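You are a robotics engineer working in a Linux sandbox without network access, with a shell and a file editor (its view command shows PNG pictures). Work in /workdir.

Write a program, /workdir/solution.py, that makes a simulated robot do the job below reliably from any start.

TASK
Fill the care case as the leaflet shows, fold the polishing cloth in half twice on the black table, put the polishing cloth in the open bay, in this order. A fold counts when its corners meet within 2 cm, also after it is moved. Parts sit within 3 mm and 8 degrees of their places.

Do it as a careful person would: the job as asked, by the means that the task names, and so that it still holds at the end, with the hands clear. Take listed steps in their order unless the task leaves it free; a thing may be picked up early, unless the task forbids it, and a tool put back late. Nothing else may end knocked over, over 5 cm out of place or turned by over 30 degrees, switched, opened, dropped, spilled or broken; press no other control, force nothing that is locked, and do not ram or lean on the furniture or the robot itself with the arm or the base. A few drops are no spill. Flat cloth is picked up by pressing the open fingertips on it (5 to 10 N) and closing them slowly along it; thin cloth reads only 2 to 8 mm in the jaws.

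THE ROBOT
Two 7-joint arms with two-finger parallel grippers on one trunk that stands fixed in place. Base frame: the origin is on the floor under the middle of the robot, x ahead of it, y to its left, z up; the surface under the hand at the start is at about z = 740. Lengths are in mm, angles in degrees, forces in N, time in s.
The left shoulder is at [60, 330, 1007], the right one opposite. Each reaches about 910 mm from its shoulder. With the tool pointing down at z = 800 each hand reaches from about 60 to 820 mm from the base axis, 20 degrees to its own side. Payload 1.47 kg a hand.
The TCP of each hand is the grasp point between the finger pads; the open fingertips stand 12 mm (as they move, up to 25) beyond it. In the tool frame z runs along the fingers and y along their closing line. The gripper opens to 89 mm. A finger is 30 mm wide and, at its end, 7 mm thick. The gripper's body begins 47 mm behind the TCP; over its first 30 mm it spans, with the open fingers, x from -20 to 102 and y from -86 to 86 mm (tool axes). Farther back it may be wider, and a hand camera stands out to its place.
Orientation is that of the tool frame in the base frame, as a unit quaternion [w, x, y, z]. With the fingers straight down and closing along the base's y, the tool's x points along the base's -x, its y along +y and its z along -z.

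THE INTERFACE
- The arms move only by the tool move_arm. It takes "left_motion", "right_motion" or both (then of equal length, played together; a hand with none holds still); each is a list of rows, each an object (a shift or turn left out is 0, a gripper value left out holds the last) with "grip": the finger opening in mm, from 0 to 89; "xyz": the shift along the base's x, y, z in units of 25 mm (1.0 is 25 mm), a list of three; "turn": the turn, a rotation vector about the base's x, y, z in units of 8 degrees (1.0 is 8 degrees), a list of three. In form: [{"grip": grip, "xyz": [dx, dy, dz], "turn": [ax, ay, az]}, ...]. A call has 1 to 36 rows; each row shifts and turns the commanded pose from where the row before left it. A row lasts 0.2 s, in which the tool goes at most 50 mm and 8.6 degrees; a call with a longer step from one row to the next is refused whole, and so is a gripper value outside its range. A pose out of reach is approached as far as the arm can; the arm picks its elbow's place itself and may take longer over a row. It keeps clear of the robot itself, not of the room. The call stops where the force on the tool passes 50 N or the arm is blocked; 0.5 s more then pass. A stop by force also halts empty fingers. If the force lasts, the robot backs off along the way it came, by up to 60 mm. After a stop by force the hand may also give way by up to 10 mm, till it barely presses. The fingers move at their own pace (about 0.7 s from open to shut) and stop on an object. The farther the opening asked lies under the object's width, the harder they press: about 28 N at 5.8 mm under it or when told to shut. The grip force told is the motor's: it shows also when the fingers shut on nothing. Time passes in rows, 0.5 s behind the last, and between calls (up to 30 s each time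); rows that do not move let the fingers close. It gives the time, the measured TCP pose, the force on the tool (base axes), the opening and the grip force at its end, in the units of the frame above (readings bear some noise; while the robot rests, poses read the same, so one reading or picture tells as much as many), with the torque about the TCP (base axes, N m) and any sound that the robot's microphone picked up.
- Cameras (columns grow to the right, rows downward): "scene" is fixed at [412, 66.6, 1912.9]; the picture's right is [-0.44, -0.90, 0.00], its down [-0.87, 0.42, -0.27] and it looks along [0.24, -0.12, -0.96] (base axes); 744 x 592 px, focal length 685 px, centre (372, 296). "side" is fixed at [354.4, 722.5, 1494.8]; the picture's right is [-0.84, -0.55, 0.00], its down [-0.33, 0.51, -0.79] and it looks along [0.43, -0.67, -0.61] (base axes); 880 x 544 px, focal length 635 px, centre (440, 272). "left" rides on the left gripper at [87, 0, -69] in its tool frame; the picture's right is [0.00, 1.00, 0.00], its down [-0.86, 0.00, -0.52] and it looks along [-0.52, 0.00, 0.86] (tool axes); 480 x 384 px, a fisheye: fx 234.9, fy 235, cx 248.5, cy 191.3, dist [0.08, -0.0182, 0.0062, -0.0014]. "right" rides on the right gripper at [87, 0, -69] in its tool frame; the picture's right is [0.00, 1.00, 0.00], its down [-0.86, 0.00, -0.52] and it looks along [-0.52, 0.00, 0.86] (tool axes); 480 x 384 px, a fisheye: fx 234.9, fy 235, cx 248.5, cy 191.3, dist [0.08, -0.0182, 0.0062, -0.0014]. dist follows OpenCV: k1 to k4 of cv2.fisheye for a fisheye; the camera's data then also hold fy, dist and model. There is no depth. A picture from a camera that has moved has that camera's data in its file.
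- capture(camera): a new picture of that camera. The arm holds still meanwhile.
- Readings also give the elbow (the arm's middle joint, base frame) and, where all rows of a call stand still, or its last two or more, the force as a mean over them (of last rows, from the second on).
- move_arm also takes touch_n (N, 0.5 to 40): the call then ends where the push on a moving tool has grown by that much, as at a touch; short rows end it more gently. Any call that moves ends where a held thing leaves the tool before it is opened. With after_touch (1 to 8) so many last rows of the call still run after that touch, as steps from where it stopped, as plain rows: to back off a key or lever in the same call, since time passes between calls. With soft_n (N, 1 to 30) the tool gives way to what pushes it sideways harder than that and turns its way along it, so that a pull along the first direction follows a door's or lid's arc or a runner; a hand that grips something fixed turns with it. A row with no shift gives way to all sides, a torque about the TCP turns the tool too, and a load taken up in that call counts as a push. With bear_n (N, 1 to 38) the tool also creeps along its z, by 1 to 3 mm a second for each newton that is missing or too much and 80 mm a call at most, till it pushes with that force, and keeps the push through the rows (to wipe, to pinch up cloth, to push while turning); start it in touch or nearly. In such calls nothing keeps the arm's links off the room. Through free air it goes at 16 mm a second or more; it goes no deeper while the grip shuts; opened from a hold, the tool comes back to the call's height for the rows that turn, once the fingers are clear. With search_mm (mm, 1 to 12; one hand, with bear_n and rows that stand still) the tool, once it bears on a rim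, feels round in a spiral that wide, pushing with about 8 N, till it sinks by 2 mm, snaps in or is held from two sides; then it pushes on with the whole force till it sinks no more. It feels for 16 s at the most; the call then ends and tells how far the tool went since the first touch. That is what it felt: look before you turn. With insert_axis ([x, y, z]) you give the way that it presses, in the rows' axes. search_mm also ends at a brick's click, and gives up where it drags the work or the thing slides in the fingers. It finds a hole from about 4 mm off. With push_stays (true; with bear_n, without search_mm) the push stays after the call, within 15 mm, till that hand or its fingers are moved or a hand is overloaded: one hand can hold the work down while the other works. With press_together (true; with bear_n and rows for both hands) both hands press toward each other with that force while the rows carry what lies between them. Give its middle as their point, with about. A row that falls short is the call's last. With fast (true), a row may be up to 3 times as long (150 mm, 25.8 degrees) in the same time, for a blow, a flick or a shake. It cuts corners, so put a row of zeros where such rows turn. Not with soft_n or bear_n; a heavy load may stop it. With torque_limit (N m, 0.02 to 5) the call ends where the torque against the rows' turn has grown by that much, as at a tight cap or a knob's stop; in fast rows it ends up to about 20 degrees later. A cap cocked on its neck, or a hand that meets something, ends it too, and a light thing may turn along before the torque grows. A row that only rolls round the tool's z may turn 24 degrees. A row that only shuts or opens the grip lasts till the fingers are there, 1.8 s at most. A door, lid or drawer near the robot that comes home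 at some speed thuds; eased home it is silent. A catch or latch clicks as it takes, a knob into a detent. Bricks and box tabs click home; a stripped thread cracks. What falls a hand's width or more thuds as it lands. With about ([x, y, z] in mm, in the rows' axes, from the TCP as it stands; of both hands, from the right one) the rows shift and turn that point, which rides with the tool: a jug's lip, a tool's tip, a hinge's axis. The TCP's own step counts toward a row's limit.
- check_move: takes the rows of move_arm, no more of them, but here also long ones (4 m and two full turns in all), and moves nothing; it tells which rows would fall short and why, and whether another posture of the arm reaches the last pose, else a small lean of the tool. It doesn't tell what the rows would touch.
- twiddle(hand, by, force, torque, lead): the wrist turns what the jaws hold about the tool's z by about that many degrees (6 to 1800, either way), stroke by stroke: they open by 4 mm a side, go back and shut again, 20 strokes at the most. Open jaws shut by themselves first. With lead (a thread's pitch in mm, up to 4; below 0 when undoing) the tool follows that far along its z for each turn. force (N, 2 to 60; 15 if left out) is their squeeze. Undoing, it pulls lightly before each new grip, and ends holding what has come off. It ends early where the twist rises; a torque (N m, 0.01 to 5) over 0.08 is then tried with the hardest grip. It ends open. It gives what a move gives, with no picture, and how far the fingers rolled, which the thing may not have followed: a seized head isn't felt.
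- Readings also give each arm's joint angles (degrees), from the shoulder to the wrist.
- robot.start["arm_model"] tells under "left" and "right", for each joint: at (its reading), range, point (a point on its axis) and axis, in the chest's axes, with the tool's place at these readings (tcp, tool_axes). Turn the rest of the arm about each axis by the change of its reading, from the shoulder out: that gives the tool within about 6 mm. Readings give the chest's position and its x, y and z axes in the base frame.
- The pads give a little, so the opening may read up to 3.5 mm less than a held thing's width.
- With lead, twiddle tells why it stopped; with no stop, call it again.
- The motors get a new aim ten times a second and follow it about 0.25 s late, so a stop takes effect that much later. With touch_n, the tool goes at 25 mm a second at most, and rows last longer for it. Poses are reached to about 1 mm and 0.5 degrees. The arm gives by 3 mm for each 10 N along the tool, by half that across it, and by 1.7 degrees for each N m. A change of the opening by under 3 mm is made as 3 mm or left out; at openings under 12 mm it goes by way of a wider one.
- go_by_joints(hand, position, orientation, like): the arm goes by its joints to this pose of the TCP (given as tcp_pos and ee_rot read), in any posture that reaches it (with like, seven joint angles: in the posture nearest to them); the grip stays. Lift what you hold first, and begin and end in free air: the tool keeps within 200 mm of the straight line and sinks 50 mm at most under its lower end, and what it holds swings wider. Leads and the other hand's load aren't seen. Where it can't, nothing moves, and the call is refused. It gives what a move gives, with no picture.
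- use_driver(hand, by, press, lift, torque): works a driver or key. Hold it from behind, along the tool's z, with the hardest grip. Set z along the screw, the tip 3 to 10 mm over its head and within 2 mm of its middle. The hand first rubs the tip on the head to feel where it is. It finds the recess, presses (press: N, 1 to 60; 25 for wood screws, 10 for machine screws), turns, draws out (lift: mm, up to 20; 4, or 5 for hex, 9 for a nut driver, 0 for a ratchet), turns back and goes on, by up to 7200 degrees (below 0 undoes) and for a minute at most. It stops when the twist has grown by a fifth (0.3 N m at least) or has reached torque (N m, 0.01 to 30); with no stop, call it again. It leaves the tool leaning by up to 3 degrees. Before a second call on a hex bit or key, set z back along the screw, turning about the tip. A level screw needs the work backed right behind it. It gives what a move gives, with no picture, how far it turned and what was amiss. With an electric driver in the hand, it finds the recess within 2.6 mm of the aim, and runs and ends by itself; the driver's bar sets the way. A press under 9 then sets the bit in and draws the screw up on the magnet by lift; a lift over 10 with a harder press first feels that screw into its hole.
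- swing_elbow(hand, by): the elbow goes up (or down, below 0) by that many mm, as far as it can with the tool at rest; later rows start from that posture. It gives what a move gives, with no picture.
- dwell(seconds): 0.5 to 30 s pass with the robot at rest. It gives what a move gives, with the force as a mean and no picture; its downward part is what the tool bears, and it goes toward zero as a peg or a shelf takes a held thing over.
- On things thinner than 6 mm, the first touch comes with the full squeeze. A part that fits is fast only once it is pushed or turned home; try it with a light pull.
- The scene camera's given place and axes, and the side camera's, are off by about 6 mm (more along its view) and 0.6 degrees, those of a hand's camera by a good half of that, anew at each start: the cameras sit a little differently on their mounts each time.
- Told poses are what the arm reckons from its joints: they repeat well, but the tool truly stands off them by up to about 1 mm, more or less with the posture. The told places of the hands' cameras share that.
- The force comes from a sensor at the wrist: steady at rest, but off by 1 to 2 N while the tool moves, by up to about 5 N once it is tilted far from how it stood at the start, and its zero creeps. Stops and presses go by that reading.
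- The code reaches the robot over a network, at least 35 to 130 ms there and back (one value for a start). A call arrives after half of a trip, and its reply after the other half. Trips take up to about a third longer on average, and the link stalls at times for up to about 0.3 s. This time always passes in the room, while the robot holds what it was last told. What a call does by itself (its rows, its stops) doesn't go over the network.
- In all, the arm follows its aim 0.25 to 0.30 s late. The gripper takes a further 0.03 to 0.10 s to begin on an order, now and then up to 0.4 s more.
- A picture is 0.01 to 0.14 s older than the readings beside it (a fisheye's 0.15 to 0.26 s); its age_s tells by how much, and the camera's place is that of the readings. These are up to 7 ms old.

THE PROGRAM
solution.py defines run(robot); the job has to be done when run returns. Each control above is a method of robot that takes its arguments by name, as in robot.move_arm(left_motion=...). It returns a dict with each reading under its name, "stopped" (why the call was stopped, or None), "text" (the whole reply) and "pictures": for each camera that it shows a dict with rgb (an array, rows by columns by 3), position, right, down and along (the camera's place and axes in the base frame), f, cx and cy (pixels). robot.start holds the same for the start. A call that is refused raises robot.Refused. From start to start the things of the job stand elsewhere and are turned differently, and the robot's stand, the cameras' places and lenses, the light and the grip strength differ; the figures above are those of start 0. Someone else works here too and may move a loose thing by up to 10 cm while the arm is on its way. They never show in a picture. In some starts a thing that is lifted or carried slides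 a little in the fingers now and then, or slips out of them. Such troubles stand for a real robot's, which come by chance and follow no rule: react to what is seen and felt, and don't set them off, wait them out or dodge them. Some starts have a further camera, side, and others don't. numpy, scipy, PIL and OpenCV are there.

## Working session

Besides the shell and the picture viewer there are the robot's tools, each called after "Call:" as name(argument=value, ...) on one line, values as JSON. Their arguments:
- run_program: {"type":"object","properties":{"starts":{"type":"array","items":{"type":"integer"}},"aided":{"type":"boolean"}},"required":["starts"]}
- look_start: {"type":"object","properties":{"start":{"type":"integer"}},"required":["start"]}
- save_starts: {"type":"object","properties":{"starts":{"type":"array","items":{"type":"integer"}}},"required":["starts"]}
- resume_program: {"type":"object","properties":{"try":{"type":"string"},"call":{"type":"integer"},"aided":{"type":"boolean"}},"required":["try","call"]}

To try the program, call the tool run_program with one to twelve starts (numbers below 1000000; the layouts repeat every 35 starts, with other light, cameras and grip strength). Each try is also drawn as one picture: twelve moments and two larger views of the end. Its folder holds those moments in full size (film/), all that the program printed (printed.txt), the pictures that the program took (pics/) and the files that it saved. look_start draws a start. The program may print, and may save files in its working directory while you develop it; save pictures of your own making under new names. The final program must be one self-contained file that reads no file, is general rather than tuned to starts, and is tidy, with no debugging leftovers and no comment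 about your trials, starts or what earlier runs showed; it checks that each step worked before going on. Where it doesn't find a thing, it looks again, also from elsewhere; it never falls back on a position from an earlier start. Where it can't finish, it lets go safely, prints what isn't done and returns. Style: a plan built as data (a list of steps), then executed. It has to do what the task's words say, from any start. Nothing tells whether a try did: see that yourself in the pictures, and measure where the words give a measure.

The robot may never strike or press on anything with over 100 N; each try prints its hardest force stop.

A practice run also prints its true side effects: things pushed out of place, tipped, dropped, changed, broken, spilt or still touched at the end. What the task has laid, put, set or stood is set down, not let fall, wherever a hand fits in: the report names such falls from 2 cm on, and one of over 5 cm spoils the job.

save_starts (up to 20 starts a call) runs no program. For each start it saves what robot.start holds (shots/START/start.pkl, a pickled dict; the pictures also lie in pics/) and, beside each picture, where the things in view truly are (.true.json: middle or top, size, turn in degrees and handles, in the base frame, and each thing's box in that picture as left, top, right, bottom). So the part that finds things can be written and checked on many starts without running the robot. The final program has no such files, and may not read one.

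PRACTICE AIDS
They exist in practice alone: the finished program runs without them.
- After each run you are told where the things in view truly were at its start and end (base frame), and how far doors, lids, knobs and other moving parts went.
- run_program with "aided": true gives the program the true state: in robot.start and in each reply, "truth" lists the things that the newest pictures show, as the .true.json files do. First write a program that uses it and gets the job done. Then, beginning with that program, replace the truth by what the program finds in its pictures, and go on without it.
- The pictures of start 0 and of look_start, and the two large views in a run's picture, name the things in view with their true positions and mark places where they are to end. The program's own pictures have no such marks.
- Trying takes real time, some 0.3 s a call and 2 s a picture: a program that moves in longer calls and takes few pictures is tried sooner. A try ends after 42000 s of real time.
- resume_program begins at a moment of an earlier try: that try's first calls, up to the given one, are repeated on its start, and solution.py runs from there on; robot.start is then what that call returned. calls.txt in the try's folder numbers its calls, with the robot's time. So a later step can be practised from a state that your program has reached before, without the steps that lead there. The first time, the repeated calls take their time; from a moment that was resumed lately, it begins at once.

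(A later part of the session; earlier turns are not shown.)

```bash
cd /workdir; cat src/f_cloth.py
```

```text
# ---------------------------------------------------------------- the cloth

CLOTH = np.array([294.5, 315.0])
CLOTH_Z = TABLE_Z + 1.0
CORNER_GAP, CORNER_INSET = 36.0, 36.0
CORNER_YAWS = [(0, 0.0), (1, 180.0), (1, 20.0), (1, -20.0), (4, 90.0), (4, -90.0)]
HANG_Z = 1050.0
OVER_EDGE = False
BACK_UP = False


class Sheet:
    """The cloth's outline in one picture, and its four outermost points from the near left one clockwise."""

    def __init__(self, view, outline):
        self.view, self.outline = view, outline
        box = box_around(outline)[0]
        self.frame = Frame(box.xy, wrap(box.yaw, 90.0))
        self.tips = outline[np.argmax(self.frame.to_local(outline) @ [[-1, 1, 1, -1], [1, 1, -1, -1]], 0)]
        self.sides = np.linalg.norm(self.tips - np.roll(self.tips, -1, 0), axis=1)
        self.cover = area(outline) / CLOTH.prod()
        moments = cv2.moments(outline.astype(np.float32))
        self.centre = np.array([moments["m10"], moments["m01"]]) / moments["m00"]

    def misfit(self, sizes):
        """How far the sides and diagonals are from those of the best fitting one of these rectangles."""
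        diagonals = np.linalg.norm(self.tips[:2] - self.tips[2:], axis=1)
        return min(max(np.abs(self.sides - np.tile(size, 2)).max(), 0.7 * np.abs(diagonals - norm(size)).max())
                   for size in sizes)


class Cloth:
    """Spreads, folds and stows the cloth."""

    def __init__(self, bench):
        self.bench, self.body = bench, bench.body
        self.sheet = None
        self.expected = None
        self.held_at = []
        self.smoothings = []

    @cached_property
    def middle(self):
        """The middle of a free patch of table, left of the case, on which both hands can work the cloth."""
        room = self.bench.room
        first = np.array([room.near + 180.0, max(self.bench.things["case"][:, 1].max() + 235.0, 20.0)])
        places = first + np.array(list(itertools.product(range(0, 80, 10), range(0, 320, 10))))
        patch = Grid([10.0, 0.0], np.array([190.0, 215.0]), 10.0).xy.reshape(-1, 2)
        intrusion = np.maximum(-room.off_leaflet(at(places[:, None] + patch, TABLE_Z)).min(1), 0.0)
        return places[np.argmin(6.0 * intrusion + 0.3 * np.abs(places - [440.0, 0.0]).sum(1))]

    # -- looking

    def survey(self, distance=470.0, level=TABLE_Z + 3.0):
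        """Look at the whole cloth with the right hand's camera."""
        body, room = self.body, self.bench.room
        for attempt in range(4):
            if self.expected is None:
                outline, _ = find_cloth(self.bench.overlook(), room, cell=2.0)
                self.expected = self.middle if outline is None else box_around(outline)[0].xy
            body.park(["left"])
            view = body.look_from("right", body.viewpoint("right", at(self.expected, level), distance + 40.0 * attempt))
            outline, whole = find_cloth(view, room, level)
            self.expected = None if outline is None else box_around(outline)[0].xy
            if whole:
                self.sheet = Sheet(view, outline)
                return self.sheet
        raise Trouble("the cloth is not wholly in view")

    def lies_flat(self):
        return self.survey().misfit([CLOTH, CLOTH[::-1]]) < 9.0

    def lies_halved(self):
        return self.survey(420.0, TABLE_Z + 5.0).misfit([CLOTH / [2, 1] - 3.0, CLOTH[::-1] / [2, 1] - 3.0]) < 12.0

    def lies_lengthwise(self):
        return self.survey(420.0, TABLE_Z + 5.0).misfit([CLOTH / [1, 2] - 3.0, CLOTH[::-1] / [1, 2] - 3.0]) < 13.0

    def lies_quartered(self):
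        return self.survey(300.0, TABLE_Z + 8.0).misfit([CLOTH / 2 - 3.0, CLOTH[::-1] / 2 - 3.0]) < 15.0

    def lies_in_bay(self):
        sheet = self.survey(300.0, FLOOR_Z + 8.0)
        bay = Frame(self.bench.room.case.to_room([0.0, BAY_Y]), self.bench.room.case.yaw)
        return bay.outside(sheet.outline, CASE_HALF[0] - CASE_WALL).max() < 4.0

    # -- handling

    def rub(self, gaps, force, ends=None, hands=None):
        """Bear on the cloth while the opening goes from one gap to the other and the hands go to their ends."""
        aim = self.body.aim
        ends = ends or {h: aim[h] for h in hands}
        count = max(abs(gaps[1] - gaps[0]) / 7.7, *(max(norm(p.pos[:2] - aim[h].pos[:2]) / 10.0,
                                                        abs(p.yaw - aim[h].yaw) / 5.0) for h, p in ends.items()))
        shares = np.append(np.linspace(0.0, 1.0, int(np.clip(np.ceil(count), 2, 28)) + 1), [1.0, 1.0])
        grips = gaps[0] + shares * (gaps[1] - gaps[0])
        self.body.press({h: [aim[h].toward(end.at_height(aim[h].pos[2]), share).raised(tip_length(grip))
                             for share, grip in zip(shares, grips)] for h, end in ends.items()}, grips, force)

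    def pinch(self, poses, gap, force):
        """Press the open fingertips on the cloth, close them along it and lift a little."""
        body = self.body
        self.bench.approach(poses, gap, self.travel_height(poses))
        self.rub((gap, 0.0), force, hands=poses)
        body.move({h: Pose.by_tip(p.tip(gap), p.yaw, p.lean).raised(20.0) for h, p in poses.items()}, speed=60.0, rest=2)
        if not all(self.holds(h) for h in poses):
            raise Trouble("the fingers closed without the cloth")

    def travel_height(self, poses):
        from_afar = any(norm(self.body.aim[h].pos[:2] - p.pos[:2]) > 100.0 for h, p in poses.items())
        return CLEAR_Z if from_afar else TABLE_Z + 60.0

    def holds(self, hand):
        return 0.7 < self.body.gap(hand) < 25.0

    def carry(self, ways, speed, **options):
        """Take the fingertips along ways, each a list of places with the hand's bearing there."""
        return self.body.move({h: [self.body.reaching(h, tip, yaw) for tip, yaw in way] for h, way in ways.items()},
                              speed=speed, **options)

    def carry_both(self, stations, y, yaws, speed, leans=None, **options):
        """Take both hands side by side through stations, each an x, a height and a spacing."""
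        return self.body.move({h: [self.body.reaching(h, [x, y + SIDE[h] * spacing / 2, z], yaws[h],
                                                      lean=leans[h] if leans else np.zeros(2))
                                   for x, z, spacing in stations] for h in HANDS}, speed=speed, **options)

    def let_go(self):
        """Lay down what is held of the cloth on the free patch, and lift the hands off it."""
        body = self.body
        holding = [h for h in HANDS if self.holds(h)]
        tips = {h: body.aim[h].tip() for h in holding}
        if any(tip[2] > TABLE_Z + 45.0 for tip in tips.values()):
            shift = self.middle + [60.0, 0.0] - np.mean(list(tips.values()), 0)[:2]
            self.carry({h: [(at(tip[:2] + shift, z), body.aim[h].yaw) for z in (max(tip[2], 950.0), TABLE_Z + 20.0)]
                        for h, tip in tips.items()}, 160.0)
        if holding:
            body.set_grip(holding, [45.0])
        body.rise(HANDS, CLEAR_Z)
        self.expected, self.smoothings = None, []

    # -- spreading it

    def open_out(self):
        """One round toward a flat cloth: smooth it if little is amiss, else hang it by two corners and lay it anew."""
        if self.smoothings and self.sheet.cover > 0.86:
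            self.smooth(self.smoothings.pop())
            return
        self.smoothings = []
        first, second = self.choose_corners()
        self.body.park(["right"])
        twist = {"left": self.take_corner("left", first)}
        self.expected = self.sheet.centre if second is None else (self.sheet.centre + second.xy) / 2
        if second is None or second.xy[1] > first.xy[1] - 190.0:
            self.draw_aside(twist["left"], first)
        second = self.find_second(second)
        if second is None:
            self.trail(twist["left"])
            second = self.find_second(None)
        if second is None:
            self.set_down(["left"])
            return
        twist["right"] = self.take_corner("right", second)
        self.hang_and_lay(twist)

    def corner_stances(self, hand, corner):
        return self.bench.stances(hand, at(corner.xy - CORNER_INSET * corner.out, CLOTH_Z),
                                  [(rank, bearing(corner.out) + turn) for rank, turn in CORNER_YAWS], CORNER_GAP)

    def worth(self, corner):
        """A corner that was just held is often bunched, so others go first."""
        return (corner.score + 0.02) * (0.3 if any(norm(corner.xy - xy) < 75.0 for xy in self.held_at) else 1.0)

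    def choose_corners(self):
        """The corner for the left hand, and the one that is likely to share a hem with it, if any."""
        sheet = self.sheet
        corners = cloth_corners(sheet.view, sheet.outline)[:6]
        around = len(evenly(sheet.outline))
        choices = []
        for first in corners:
            if next(self.corner_stances("left", first), None) is None:
                continue
            choices.append((0.12 * self.worth(first), first, None))
            for second in corners:
                leads = first.xy[1] + 150.0 * first.score > second.xy[1] + 150.0 * second.score
                if leads and second.score > 0.12 and 60.0 < norm(first.xy - second.xy) < CLOTH.max() + 15.0:
                    neighbours = abs(wrap(first.along - second.along, around)) < CLOTH.max() + 30.0
                    choices.append((self.worth(first) * self.worth(second) * (1.0 if neighbours else 0.4), first, second))
        if not choices:
            raise Trouble("no corner of the cloth is within reach")
        return max(choices, key=lambda choice: choice[0])[1:]

    def take_corner(self, hand, corner):
        """Pinch a corner. Returns the angle from the hand's bearing to the way the corner points."""
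        body = self.body
        for pose in self.corner_stances(hand, corner):
            twist = wrap(bearing(corner.out) - pose.yaw)
            to_side = wrap(SIDE[hand] * 90.0 - bearing(corner.out))
            if (abs(pose.yaw + to_side - body.outward(hand, self.middle + [0.0, SIDE[hand] * 130.0])) < ROLL_RANGE
                    and (hand == "left" or body.apart({"left": body.aim["left"], "right": pose}))):
                self.pinch({hand: pose}, CORNER_GAP, 7.0)
                return twist
        self.held_at.append(corner.xy)
        raise Trouble("no hand fits at the cloth's corner")

    def pointing(self, hand, twist, way, xy):
        """The hand's bearing at which the held corner points this way, as far as the wrist rolls."""
        yaw = self.body.aim[hand].yaw
        side = yaw + wrap(SIDE[hand] * 90.0 - yaw - twist)
        out = self.body.outward(hand, xy)
        return float(np.clip(side + way - SIDE[hand] * 90.0, out - ROLL_RANGE, out + ROLL_RANGE))

    def draw_aside(self, twist, corner):
        """Draw the left hand's corner out to the left, which pulls its neighbours out of the heap."""
        here = self.body.aim["left"]
        end = np.array([self.middle[0] + 50.0, max(corner.xy[1] + 30.0, self.sheet.centre[1] + 150.0)])
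        self.carry({"left": [(here.tip() + [0.0, 0.0, 30.0], here.yaw),
                             (at(end, TABLE_Z + 80.0), self.pointing("left", twist, 65.0, end))]}, 200.0)
        self.expected = end - [40.0, 150.0]

    def trail(self, twist):
        """Let the cloth hang free from the left hand's corner, then lay it out in a train behind it."""
        x, y = self.middle
        yaw = self.pointing("left", twist, 90.0, [x, y])
        here = self.body.aim["left"]
        self.body.park(["right"])
        self.carry({"left": [(here.tip() + [0.0, 0.0, 150.0], here.yaw), ([x, y - 60.0, 1160.0], yaw),
                             ([x, y - 120.0, 1150.0], yaw), ([x, y - 40.0, 1060.0], yaw),
                             ([x, y + 190.0, 810.0], yaw), ([x, y + 290.0, TABLE_Z + 25.0], yaw)]}, 220.0)
        self.expected = np.array([x, y + 50.0])

    def find_second(self, foreseen):
        """With one corner in the left hand, look for a neighbouring one that the right hand can take."""
        body = self.body
        held = body.aim["left"].tip()
        target = np.array([self.expected[0], min(self.expected[1], held[1] - 170.0)])
        view = body.look_from("right", body.viewpoint("right", at(target, TABLE_Z), 380.0))
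        outline, _ = find_cloth(view, self.bench.room)
        if outline is None or not self.holds("left"):
            raise Trouble("the cloth left the fingers")
        self.sheet = Sheet(view, outline)
        corners = [c for c in cloth_corners(view, outline)
                   if c.score > 0.12 and 130.0 < norm(at(c.xy, TABLE_Z) - held) < CLOTH.max() - 10.0
                   and any(body.apart({"left": body.aim["left"], "right": p}) for p in self.corner_stances("right", c))]
        return max(corners, default=None,
                   key=lambda c: self.worth(c) * (2.0 if foreseen and norm(c.xy - foreseen.xy) < 40.0 else 1.0))

    def hang_and_lay(self, twist):
        """Hang the cloth taut from both hands, then lay it by drawing it along the table, its face still up."""
        body = self.body
        x, y = self.middle
        tips = {h: body.aim[h].tip() for h in HANDS}
        line = tips["left"][:2] - tips["right"][:2]
        way = 1.0 if across(line) @ (self.sheet.centre - tips["right"][:2]) > 0.0 else -1.0
        spacing = float(np.clip(norm(line) - 5.0, 185.0, 240.0))
        yaws = {h: body.aim[h].yaw for h in HANDS}
        self.carry({h: [(tips[h] + [0.0, 0.0, 70.0], yaws[h]),
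                        ([x - 90.0 * way, y + SIDE[h] * spacing / 2, HANG_Z + 10.0], yaws[h])] for h in HANDS}, 240.0)
        taut = self.carry_both([(x - 90.0 * way, HANG_Z + 10.0, CLOTH.max() + 70.0)], y, yaws, 25.0, touch_n=2.0)
        if not (taut and all(self.holds(h) for h in HANDS)):
            raise Trouble("a corner left the fingers")
        spacing = norm(body.aim["left"].tip() - body.aim["right"].tip()) - 4.0
        wanted = {h: self.pointing(h, twist[h], SIDE[h] * (90.0 - 45.0 * way), [x, y + SIDE[h] * 130.0]) for h in HANDS}
        for hand in HANDS:
            turned = {h: replace(body.aim[h], yaw=wanted[h] if h == hand else yaws[h]) for h in HANDS}
            yaws[hand] = wanted[hand] if body.apart(turned, 10.0) else yaws[hand]
        slope = ([(-205.0, HANG_Z), (-185.0, 980.0), (35.0, 800.0)] if way > 0 else
                 [(-180.0, HANG_Z), (-120.0, 1000.0), (50.0, 800.0)])
        if BACK_UP:
            self.carry_both([(x + way * s, z, spacing) for s, z in slope + [(120.0, 778.0)]]
                            + [(x + way * 95.0, 746.0, spacing - 30.0), (x + way * 115.0, 746.0, spacing)], y, yaws, 200.0)
        else:
            self.carry_both([(x + way * s, z, spacing) for s, z in slope + [(105.0, 765.0), (120.0, 748.0)]], y, yaws, 200.0)
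        self.set_down(HANDS)
        self.smoothings = [way, way]

    def set_down(self, hands):
        """Spread the pinched ridge again under light pressure, and leave it."""
        body = self.body
        self.held_at = [body.aim[h].tip()[:2] for h in hands]
        body.move({h: body.aim[h].raised(TABLE_Z + 7.0 - body.aim[h].tip()[2]) for h in hands}, speed=80.0)
        self.rub((0.0, CORNER_GAP + 4.0), 4.0, hands=hands)
        body.rise(hands, TABLE_Z + 80.0)
        self.expected = self.middle

    def smooth(self, way):
        """Press on the two corners that were laid last and draw them outward, which takes the slack out."""
        tips = self.sheet.tips
        ends, backs = (tips[[1, 2]], tips[[0, 3]]) if way > 0 else (tips[[0, 3]], tips[[1, 2]])
        poses, pulled = {}, {}
        for hand, tip, other, back in zip(HANDS, ends, ends[::-1], backs):
            spot = at(tip + 20.0 * unit(self.sheet.centre - tip), CLOTH_Z)
            pull = at(30.0 * unit(unit(tip - back) + 0.35 * unit(tip - other)), 0.0)
            pulled[hand] = self.body.reaching(hand, spot + pull + [0.0, 0.0, 25.0], SIDE[hand] * 60.0).raised(-25.0)
            poses[hand] = pulled[hand].shifted(-pull)
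        if min(self.bench.clearance(p, 0.0) for p in pulled.values()) < 3.0:
            self.smoothings = []
            return
        self.bench.approach(poses, 0.0)
        self.rub((0.0, 0.0), 3.0, pulled)
        self.body.rise(HANDS, TABLE_Z + 60.0)

    # -- folding it

    def fold(self):
        """Pinch the cloth's cross line at both ends, lift it so that the halves hang together, and lay it away."""
        body = self.body
        tips, depth = self.sheet.tips, self.sheet.sides[[0, 2]].mean()
        depth = CLOTH[np.argmin(np.abs(CLOTH - depth - 2.0))]
        line = tips[:2].mean(0) - tips[2:].mean(0)
        spacing, gap = max(norm(line) - 32.0, 124.0), 0.247 * depth
        options = [self.bench.stances(h, at(tips.mean(0) + SIDE[h] * unit(line) * spacing / 2, CLOTH_Z),
                                      [(0, bearing(line)), (0, bearing(-line))], gap) for h in HANDS]
        pairs = sorted(itertools.product(*(itertools.islice(o, 20) for o in options)),
                       key=lambda pair: sum(norm(p.lean) ** 2 for p in pair))
        poses = next((dict(zip(HANDS, p)) for p in pairs if body.apart(dict(zip(HANDS, p)), gap)), None)
        if poses is None:
            raise Trouble("the hands do not fit at the cloth's cross line")
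        self.pinch(poses, gap, 10.0)
        x, y = self.middle
        leg, end = depth / 2 - 30.0, x + 70.0
        yaws = {h: poses[h].yaw + 90.0 - bearing(line) for h in HANDS}
        leans = {h: poses[h].lean for h in HANDS}
        edge = self.bench.room.near - 40.0
        over_edge = OVER_EDGE and all(body.spans(h, Pose.by_tip([edge, y + SIDE[h] * spacing / 2, 780.0], 0.0)) for h in HANDS)
        if over_edge:
            slope = [(edge, leg + 25.0), (edge, 45.0), (edge + 60.0, 24.0), (end - 40.0, 15.0), (end, 12.0)]
        else:
            slope = [(end + s, z) for s, z in ((-215.0, leg + 25.0), (-200.0, leg + 2.0), (-155.0, leg - 12.0),
                                               (-110.0, leg - 42.0), (-60.0, leg - 85.0), (-15.0, 14.0), (0.0, 12.0))]
        body.move({h: body.lifted(h, body.aim[h], leg + 5.0) for h in HANDS}, speed=120.0)
        self.carry_both([(slope[0][0], TABLE_Z + slope[0][1], spacing)], y, yaws, 120.0, leans, rest=2)
        self.carry_both([(s, TABLE_Z + z, spacing) for s, z in slope[1:]], y, yaws, 120.0, leans)
        body.set_grip(HANDS, [26.0])
        self.carry_both([(end + s, TABLE_Z + z, spacing) for s, z in ((18.0, 22.0), (48.0, 24.0), (55.0, 80.0))], y, yaws, 120.0, leans)
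        self.expected = np.array([end - 40.0, y])

    def turn(self):
        """Press on the middle of the halved cloth and turn it on the table, its folded edge to the left."""
        sheet = self.sheet
        lengthwise = sheet.sides[0] > sheet.sides[1]
        turn = 90.0 * (not lengthwise) - sheet.frame.yaw
        start = next(self.bench.stances("right", at(sheet.tips.mean(0), CLOTH_Z), [(0, 90.0 - turn)], OPEN), None)
        end = next(self.bench.stances("right", at(self.middle + [10.0, 0.0], CLOTH_Z), [(0, 90.0)], OPEN), None)
        if start is None or end is None:
            raise Trouble("the halved cloth is out of reach")
        self.bench.approach({"right": start}, OPEN)
        self.rub((OPEN, OPEN), 4.0, {"right": end})
        self.body.rise(["right"], TABLE_Z + 60.0)
        self.expected = self.middle

    def stow(self):
        """Pinch the folded cloth near its fold, draw it over the case's wall into the bay and spread it there."""
        body, case, tips = self.body, self.bench.room.case, self.sheet.tips
        forward = unit(tips[[1, 2]].mean(0) - tips[[0, 3]].mean(0))
        gap, from_fold, aside = 88.0, 54.0, 15.0
        spot = tips[[1, 2]].mean(0) - from_fold * forward - aside * across(forward)
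        last = self.sheet.sides[[0, 2]].mean() / 2 - from_fold + 6.0
        options = []
        for side in (90.0, -90.0):
            take = next(self.bench.stances("right", at(spot, CLOTH_Z), [(0, bearing(forward) + side)], gap), None)
            for turn in (0.0, 90.0, 180.0) if take else ():
                way = heading(case.yaw + turn)
                centre = case.to_room([0.0, BAY_Y]) - aside * across(way)
                leave = next(self.bench.stances("right", at(centre + last * way, FLOOR_Z + 1.0),
                                                [(0, bearing(way) + side)], gap), None)
                if leave:
                    options.append((norm(leave.lean) + norm(take.lean) + abs(leave.yaw - take.yaw) / 60.0, take, leave, way))
        if not options:
            raise Trouble("the hand does not fit into the bay")
        _, take, leave, way = min(options, key=lambda option: option[0])
        self.pinch({"right": take}, gap, 12.0)
        ridge = leave.tip(gap)[:2] - way * (gap / 2 - 3.0)
        slope = [(-150.0, 925.0), (-135.0, RIM_Z + 22.0), (-55.0, RIM_Z + 14.0), (-18.0, FLOOR_Z + 24.0)]
        self.carry({"right": [(at(take.tip(gap), 925.0), take.yaw), (at(ridge + slope[0][0] * way, 925.0), leave.yaw)]}, 160.0)
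        down = Pose.by_tip(at(ridge, leave.tip(gap)[2] + 11.0), leave.yaw, leave.lean)
        body.move({"right": [body.reaching("right", at(ridge + s * way, z), leave.yaw) for s, z in slope[1:]] + [down]},
                  speed=100.0)
        if not self.holds("right"):
            raise Trouble("the cloth left the fingers")
        self.rub((0.0, gap), 6.0, {"right": leave})
        body.rise(["right"], CLEAR_Z)
        self.expected = case.to_room([0.0, BAY_Y])
```

```bash
cd /workdir; cat src/a_base.py src/b_body.py
```

```text
"""Fill the record care case, fold the polishing cloth twice and lay it in the open bay.

Lengths are in mm, angles in degrees, forces in N; places are in the robot's base frame.
"""
import copy
import itertools
from dataclasses import dataclass, field, replace
from functools import cached_property, partial

import cv2
import numpy as np
from scipy import ndimage
from scipy.optimize import least_squares
from scipy.spatial import KDTree
from scipy.spatial.transform import Rotation

HANDS = ("left", "right")
OTHER = {"left": "right", "right": "left"}
SIDE = {"left": 1.0, "right": -1.0}
OPEN = 89.0


class Trouble(Exception):
    """A step did not work; the message says what was seen or felt."""


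# ---------------------------------------------------------------- geometry

def norm(v):
    return float(np.linalg.norm(v))


def unit(v):
    return np.asarray(v, float) / max(norm(v), 1e-9)


def heading(degrees):
    return np.array([np.cos(np.radians(degrees)), np.sin(np.radians(degrees))])


def bearing(v):
    return float(np.degrees(np.arctan2(v[1], v[0])))


def wrap(degrees, period=360.0):
    return (degrees + period / 2) % period - period / 2


def across(v):
    return np.array([-v[1], v[0]])


def at(xy, z):
    """Points of the plane, raised to the height z."""
    xy = np.asarray(xy, float)[..., :2]
    return np.concatenate([xy, np.broadcast_to(z, xy.shape[:-1])[..., None]], -1)


def tip_length(gap):
    """How far the fingertips stand beyond the TCP; they swing on a 55 mm link."""
    return -30.0 + float(np.sqrt(55.0 ** 2 - (gap / 2 - 9.0) ** 2))


@dataclass(frozen=True)
class Pose:
    """A TCP place, the bearing of the tool's camera side, and the lean of the fingers.

    The lean is a level vector: the way the fingers point, as long as their angle to the plumb line.
    """
    pos: np.ndarray
    yaw: float
    lean: np.ndarray = field(default_factory=lambda: np.zeros(2))

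    @property
    def rot(self):
        upright = Rotation.from_euler("xz", [180.0, self.yaw], degrees=True)
        return Rotation.from_rotvec([self.lean[1], -self.lean[0], 0.0], degrees=True) * upright

    @property
    def axes(self):
        return self.rot.as_matrix()

    @classmethod
    def of(cls, pos, rot, yaw_near):
        finger = rot.apply([0.0, 0.0, 1.0])
        lean = unit(finger[:2]) * np.degrees(np.arccos(np.clip(-finger[2], -1, 1)))
        upright = Rotation.from_rotvec([-lean[1], lean[0], 0.0], degrees=True) * rot
        yaw = yaw_near + wrap(bearing(upright.apply([1.0, 0.0, 0.0])) - yaw_near)
        return cls(np.array(pos, float), yaw, lean)

    @classmethod
    def by_tip(cls, tip, yaw, lean=(0.0, 0.0), gap=0.0):
        """The pose that puts the middle of the fingertips at tip."""
        pose = cls(np.asarray(tip, float), yaw, np.asarray(lean, float))
        return pose.shifted(-tip_length(gap) * pose.axes[:, 2])

    def tip(self, gap=0.0):
        return self.pos + tip_length(gap) * self.axes[:, 2]

    def shifted(self, by):
        return replace(self, pos=self.pos + by)

    def raised(self, by):
        return self.shifted([0.0, 0.0, by])

    def at_height(self, z):
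        return replace(self, pos=at(self.pos, z))

    def toward(self, other, share):
        return Pose(self.pos + share * (other.pos - self.pos), self.yaw + share * (other.yaw - self.yaw),
                    self.lean + share * (other.lean - self.lean))


class View:
    """One picture with its camera."""

    def __init__(self, picture):
        self.rgb = np.asarray(picture["rgb"])
        self.pos = np.array(picture["position"], float)
        axes = np.array([picture[k] for k in ("right", "down", "along")], float).T
        self.axes = Rotation.from_matrix(axes).as_matrix()
        self.focal = np.array([picture["f"], picture.get("fy", picture["f"])], float)
        self.centre = np.array([picture["cx"], picture["cy"]], float)
        self.dist = np.array(picture["dist"], float) if picture.get("model") == "fisheye" else None

    def remounted(self, fix):
        """The same picture with its camera shifted (mm) and turned (degrees) about its own axes."""
        view = copy.copy(self)
        view.pos = self.pos + self.axes @ fix[:3]
        view.axes = self.axes @ Rotation.from_rotvec(fix[3:], degrees=True).as_matrix()
        return view

    def _bend(self, angle):
        return angle * np.polyval([*self.dist[::-1], 1.0], angle ** 2)

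    def project(self, points):
        local = (np.asarray(points, float) - self.pos) @ self.axes
        if self.dist is None:
            return self.centre + self.focal * local[..., :2] / np.maximum(local[..., 2:], 1e-3)
        off = np.maximum(np.linalg.norm(local[..., :2], axis=-1, keepdims=True), 1e-9)
        angle = np.minimum(np.arctan2(off, local[..., 2:]), 1.5)
        return self.centre + self.focal * local[..., :2] / off * self._bend(angle)

    def open_at(self, pixels):
        """Whether pixels lie in the picture; in a hand's picture, above or between the open fingers."""
        size = np.array(self.rgb.shape[1::-1])
        inside = ((pixels > 4.0) & (pixels < size - 5.0)).all(-1)
        if self.dist is None:
            return inside
        aside, down = np.moveaxis((pixels - self.centre) / self.focal, -1, 0)
        return inside & (down < np.where(np.abs(aside) < 0.28, 0.55, 0.16)) & (np.hypot(aside, down) < 1.17)

    def shows(self, points):
        return self.open_at(self.project(points))

    def rays(self, pixels):
        flat = (np.asarray(pixels, float) - self.centre) / self.focal
        off = np.maximum(np.linalg.norm(flat, axis=-1, keepdims=True), 1e-9)
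        if self.dist is None:
            angle = np.arctan(off)
        else:
            angles = np.linspace(0.0, 1.5, 1000)
            angle = np.interp(off, self._bend(angles), angles)
        return np.concatenate([flat / off * np.sin(angle), np.cos(angle)], -1) @ self.axes.T

    def on_level(self, pixels, z):
        rays = self.rays(pixels)
        return self.pos + rays * (z - self.pos[2]) / np.minimum(rays[..., 2:], -1e-3)

    def sample(self, points, image=None):
        """The picture's values at a grid of points in the room; zero outside the picture."""
        pixels = self.project(points).astype(np.float32)
        return cv2.remap(self.rgb if image is None else image, pixels[..., 0], pixels[..., 1], cv2.INTER_LINEAR)


class Grid:
    """A level raster as seen from above, with x upward and y to the left."""

    def __init__(self, centre, half, cell):
        self.cell = cell
        self.corner = np.asarray(centre, float)[:2] + half
        self.shape = tuple(int(n) for n in np.broadcast_to(half, 2) * 2 / cell)
        self.xy = self.place(np.stack(np.indices(self.shape)[::-1], -1))

    def place(self, pixels):
        return self.corner - np.asarray(pixels, float)[..., ::-1] * self.cell

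    def pixel(self, xy):
        return ((self.corner - np.asarray(xy, float)[..., :2]) / self.cell)[..., ::-1]

    def read(self, image, xy, outside=0.0):
        pixels = self.pixel(xy)
        return ndimage.map_coordinates(np.asarray(image, np.float32), np.atleast_2d(pixels).T[::-1], order=1,
                                       cval=outside).T.reshape(pixels.shape[:-1])


# ---------------------------------------------------------------- the robot

ROW_TIME = 0.2
MOST_ROWS = 36
WRIST_BACK, WRIST_OUT = 247.0, 76.0
ARM_FOLDED, ARM_SPAN = 220.0, 634.0
ROLL_RANGE = 150.0
CAMERA_AT = np.array([87.0, 0.0, -69.0])
USUAL_POSTURE = [10.0, -10.0, -10.0, 125.0, 0.0, 65.0, 0.0]


def hand_boxes(gap):
    """The gripper, its camera and the wrist as boxes in the tool frame: lower and upper corners."""
    tip, inner, link = tip_length(gap), gap / 2, 53.0 + 0.4 * gap
    jaw = [[(-15, inner, tip - 8), (15, inner + 7, tip)],
           [(-15, inner, tip - 42), (15, inner + 13, tip - 8)],
           [(-14, inner, -42), (14, (inner + 21 + link) / 2, tip - 42)],
           [(-14, inner, -75), (14, link, -42)]]
    mirrored = [[(a[0], -b[1], a[2]), (b[0], -a[1], b[2])] for a, b in jaw]
    return np.array(jaw + mirrored + [[(-24, -50, -70), (24, 50, -45)], [(-36, -50, -150), (36, 50, -70)],
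                                      [(-56, -17, -125), (-32, 17, -78)], [(70, -16, -102), (111, 16, -62)],
                                      [(36, -10, -135), (90, 10, -85)], [(-46, -46, -300), (46, 46, -150)]], float)


def hand_points(pose, gap):
    """Points all over the hand at this pose."""
    boxes = hand_boxes(gap)
    shares = np.array(list(itertools.product([0.0, 0.5, 1.0], repeat=3)))
    return pose.pos + (boxes[:, :1] + shares * (boxes[:, 1:] - boxes[:, :1])).reshape(-1, 3) @ pose.axes.T


def hand_clearance(pose, gap, points):
    """How near the hand at this pose comes to any of these points."""
    local = (points - pose.pos) @ pose.axes
    local = local[np.abs(local[:, :2]).max(1) < 150.0]
    boxes = hand_boxes(gap)[:, :, None]
    beyond = np.maximum(boxes[:, 0] - local, local - boxes[:, 1])
    return float((np.linalg.norm(np.maximum(beyond, 0.0), axis=-1) + np.minimum(beyond.max(-1), 0.0)).min(initial=40.0))


class Body:
    """Both arms and the cameras. It keeps track of the commanded poses, as rows are relative."""

    def __init__(self, robot):
        self.robot = robot
        self.now = robot.start
        chest = np.array(self.now["chest position"])
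        self.shoulder = {h: chest + robot.start["arm_model"][h]["point"][0] for h in HANDS}
        self.mount = {h: np.zeros(6) for h in HANDS}
        self.aim = {}
        for hand in HANDS:
            roll = SIDE[hand] * self.now[hand + "_joint angles"][6]
            self.aim[hand] = self.measured(hand, self.outward(hand, self.now[hand + "_tcp_pos"]) + roll)

    def measured(self, hand, yaw_near=None):
        w, x, y, z = self.now[hand + "_ee_rot"]
        yaw_near = self.aim[hand].yaw if yaw_near is None else yaw_near
        return Pose.of(self.now[hand + "_tcp_pos"], Rotation.from_quat([x, y, z, w]), yaw_near)

    def gap(self, hand):
        return self.now[hand + "_finger_gap"]

    @property
    def slipped(self):
        return "left the tool" in (self.now["stopped"] or "")

    def force(self, hand):
        return np.array(self.now[hand + "_force"])

    def outward(self, hand, xy):
        """The bearing from the shoulder to a place; the wrist rolls about equally far to both sides of it."""
        return bearing(np.asarray(xy)[:2] - self.shoulder[hand][:2])

    def stretch(self, hand, pose):
        """How far the wrist is from the shoulder at this pose."""
        finger = pose.axes[:, 2]
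        span = pose.pos - WRIST_BACK * finger - self.shoulder[hand]
        along = span @ finger
        return float(np.hypot(along, norm(span - along * finger) - WRIST_OUT))

    def spans(self, hand, pose, spare=0.0):
        return ARM_FOLDED + spare <= self.stretch(hand, pose) <= ARM_SPAN - spare

    def reaches(self, hand, pose):
        """Whether the arm gets there without a joint at its end and without its wrist bending over backward."""
        out = self.outward(hand, pose.pos)
        most_lean = max(12.0, (norm((pose.pos - self.shoulder[hand])[:2]) - 480.0) / 5.0)
        wrist = pose.pos - WRIST_BACK * pose.axes[:, 2]
        return (abs(pose.yaw - out) <= ROLL_RANGE and pose.lean @ heading(out) <= most_lean
                and SIDE[hand] * wrist[1] > -240.0 and self.spans(hand, pose))

    def _least_lean(self, hand, pose_at):
        poses = (pose_at(lean) for lean in sorted(range(-30, 50), key=abs))
        return next((pose for pose in poses if self.spans(hand, pose, 4.0)), None) or pose_at(40.0)

    def reaching(self, hand, tip, yaw, gap=0.0, lean=(0.0, 0.0)):
        """The pose that brings the fingertips to a place, leaning outward or inward no more than it must."""
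        out = heading(self.outward(hand, tip))
        return self._least_lean(hand, lambda more: Pose.by_tip(tip, yaw, lean + more * out, gap))

    def lifted(self, hand, pose, by):
        """The pose with its fingertips higher, leaning further only where the arm is too short for that."""
        if self.spans(hand, pose.raised(by)):
            return pose.raised(by)
        return self.reaching(hand, pose.tip() + [0.0, 0.0, by], pose.yaw, lean=pose.lean)

    def apart(self, poses, gap=40.0):
        """Whether both hands and forearms have room at these poses."""
        wrists = {h: (p.pos - WRIST_BACK * p.axes[:, 2])[:2] for h, p in poses.items()}
        for hand in HANDS:
            forearm = np.linspace(self.shoulder[hand][:2], wrists[hand] - WRIST_OUT * heading(
                self.outward(hand, wrists[hand])), 30)
            if np.linalg.norm(forearm - wrists[OTHER[hand]], axis=1).min() < 172.0:
                return False
        return hand_clearance(poses["left"], gap, hand_points(poses["right"], gap)) > 8.0

    def look(self, camera):
        view = View(self.robot.capture(camera=camera)["pictures"][camera])
        return view.remounted(self.mount[camera]) if camera in HANDS else view

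    def send(self, rows, **options):
        self.now = self.robot.move_arm(**{hand + "_motion": r for hand, r in rows.items()}, **options)
        return self.now["stopped"]

    def set_grip(self, hands, openings, **options):
        """Work the fingers through a list of openings, one to a row, while the arms stand."""
        hands = [hands] if isinstance(hands, str) else hands
        return self.send({h: [{"grip": float(g)} for g in np.atleast_1d(openings)] for h in hands}, **options)

    def _spaced(self, paths, speed):
        """Cut paths of equally many poses into rows, with a soft start and a soft end."""
        turn_rate = max(speed, 240.0) / 240.0 * 7.8
        legs = [max(max(norm(b.pos - a.pos) / (speed * ROW_TIME), 1e-3,
                        np.hypot(b.yaw - a.yaw, norm(b.lean - a.lean)) / turn_rate)
                    for a, b in pairs) for pairs in zip(*(itertools.pairwise(p) for p in paths.values()))]
        marks = np.concatenate([[0.0], np.cumsum(legs)])
        soft_in, soft_out = ([0.5], [0.5, 0.15]) if speed > 80.0 else ([], [])
        steps = soft_in + [1.0] * max(int(np.ceil(marks[-1] - sum(soft_in + soft_out))), int(speed <= 80.0)) + soft_out
        places = np.interp(np.cumsum(steps) / sum(steps) * marks[-1], marks, np.arange(len(marks)))
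        whole = np.minimum(places.astype(int), len(legs) - 1)
        return {hand: [path[0]] + [path[i].toward(path[i + 1], place - i) for i, place in zip(whole, places)]
                for hand, path in paths.items()}

    def move(self, paths, speed=240.0, grip=None, rest=0, **options):
        """Take one or both hands through their poses. Returns whether a touch ended the move."""
        paths = {h: [self.aim[h]] + (p if isinstance(p, list) else [p]) for h, p in paths.items()}
        poses = {h: p[1:] + [p[-1]] * rest for h, p in self._spaced(paths, speed).items()}
        count = len(next(iter(poses.values())))
        return any(self._play({h: p[first:first + MOST_ROWS] for h, p in poses.items()}, [grip] * MOST_ROWS,
                              **options, **({"fast": True} if speed > 240.0 else {}))
                   for first in range(0, count, MOST_ROWS))

    def press(self, poses, grips, force):
        """Play one pose and one opening to a row while the fingertips bear on what is under them."""
        self._play({h: [self.aim[h]] * 4 + [q.shifted(self.aim[h].pos - p[0].pos) for q in p] for h, p in poses.items()},
                   [grips[0]] * 4 + list(grips), bear_n=force)

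    def _play(self, poses, grips, **options):
        stopped = self.send({h: [self._row(a, b, g) for a, b, g in zip([self.aim[h]] + p, p, grips)]
                             for h, p in poses.items()}, **options)
        touched = "as was asked" in (stopped or "")
        short = "out of reach" in self.now["text"] and max(self._off(h, p[-1]) for h, p in poses.items()) > 6.0
        for hand, path in poses.items():
            begin, end = self.aim[hand], path[-1]
            actual = self.measured(hand, min(path, key=lambda pose: self._off(hand, pose)).yaw)
            if touched:
                line = unit(end.pos - begin.pos)
                self.aim[hand] = begin.shifted((actual.pos - begin.pos) @ line * line)
            elif stopped or short:
                self.aim[hand] = actual
            elif "bear_n" in options:
                finger = end.axes[:, 2]
                self.aim[hand] = end.shifted(((actual.pos - end.pos) @ finger + 0.3 * options["bear_n"]) * finger)
            else:
                free = norm(self.force(hand)) < 3.0
                self.aim[hand] = actual if free and self._off(hand, end) > 3.5 else end
        if short or (stopped and not touched):
            raise Trouble(stopped or "an arm fell short of its aim")
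        return touched

    def _off(self, hand, pose):
        actual = self.measured(hand)
        return max(norm(actual.pos - pose.pos), 2.0 * np.degrees((actual.rot * pose.rot.inv()).magnitude()))

    @staticmethod
    def _row(a, b, grip):
        row = {"xyz": ((b.pos - a.pos) / 25.0).tolist(),
               "turn": ((b.rot * a.rot.inv()).as_rotvec(degrees=True) / 8.0).tolist()}
        return row if grip is None else {**row, "grip": float(grip)}

    def trim(self, hand, pose, within=0.6):
        """Take out what is left between the measured pose and the wanted one."""
        for _ in range(2):
            if self._off(hand, pose) < within:
                break
            self.send({hand: [self._row(self.measured(hand), pose, None), {}]})
        self.aim[hand] = pose

    def rise(self, hands, height):
        """Lift the fingertips straight up to a height, where they are below it."""
        lifts = {h: height - self.aim[h].tip()[2] for h in hands}
        if max(lifts.values()) > 1.0:
            self.move({h: self.lifted(h, self.aim[h], max(by, 0.0)) for h, by in lifts.items()})

    def park(self, hands=HANDS):
        """Take the hands out to the sides, where they hide nothing, with the arms in their usual posture."""
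        rests = {h: Pose(np.array([330.0, SIDE[h] * 570.0, 980.0]), SIDE[h] * 30.0) for h in hands}
        away = {h: p for h, p in rests.items() if self._off(h, p) > 5.0}
        if away:
            self.rise(away, 900.0)
            self.move(away)
        for hand in hands:
            joints = self.now[hand + "_joint angles"]
            if joints[5] < 10.0 or abs(joints[2]) > 40.0 or abs(joints[4]) > 25.0:
                self.unwind(hand, rests[hand])

    def unwind(self, hand, pose):
        """Go to a pose by the joints, into the usual posture."""
        x, y, z, w = pose.rot.as_quat()
        try:
            self.now = self.robot.go_by_joints(hand=hand, position=pose.pos.tolist(), orientation=[w, x, y, z],
                                               like=USUAL_POSTURE)
        except self.robot.Refused:
            return
        self.aim[hand] = self.measured(hand, pose.yaw)

    def viewpoint(self, hand, target, distance, yaw=None):
        """A pose from which the hand's camera has the target midway between the fingertips and the picture's top."""
        out = self.outward(hand, target)
        sight = np.array([-np.sin(np.radians(15.0)), 0.0, np.cos(np.radians(15.0))])
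        yaw, plumb = (out, 15.0) if yaw is None else (yaw, 0.0)

        def pose_at(lean):
            pose = Pose(np.asarray(target, float), yaw, (plumb + lean) * heading(out))
            return pose.shifted(-pose.axes @ (distance * sight + CAMERA_AT))

        return self._least_lean(hand, pose_at)

    def look_from(self, hand, pose):
        self.rise([hand], min(pose.tip()[2], 880.0))
        self.move({hand: pose}, grip=OPEN, rest=int(self._off(hand, pose) > 5.0))
        return self.look(hand)
```

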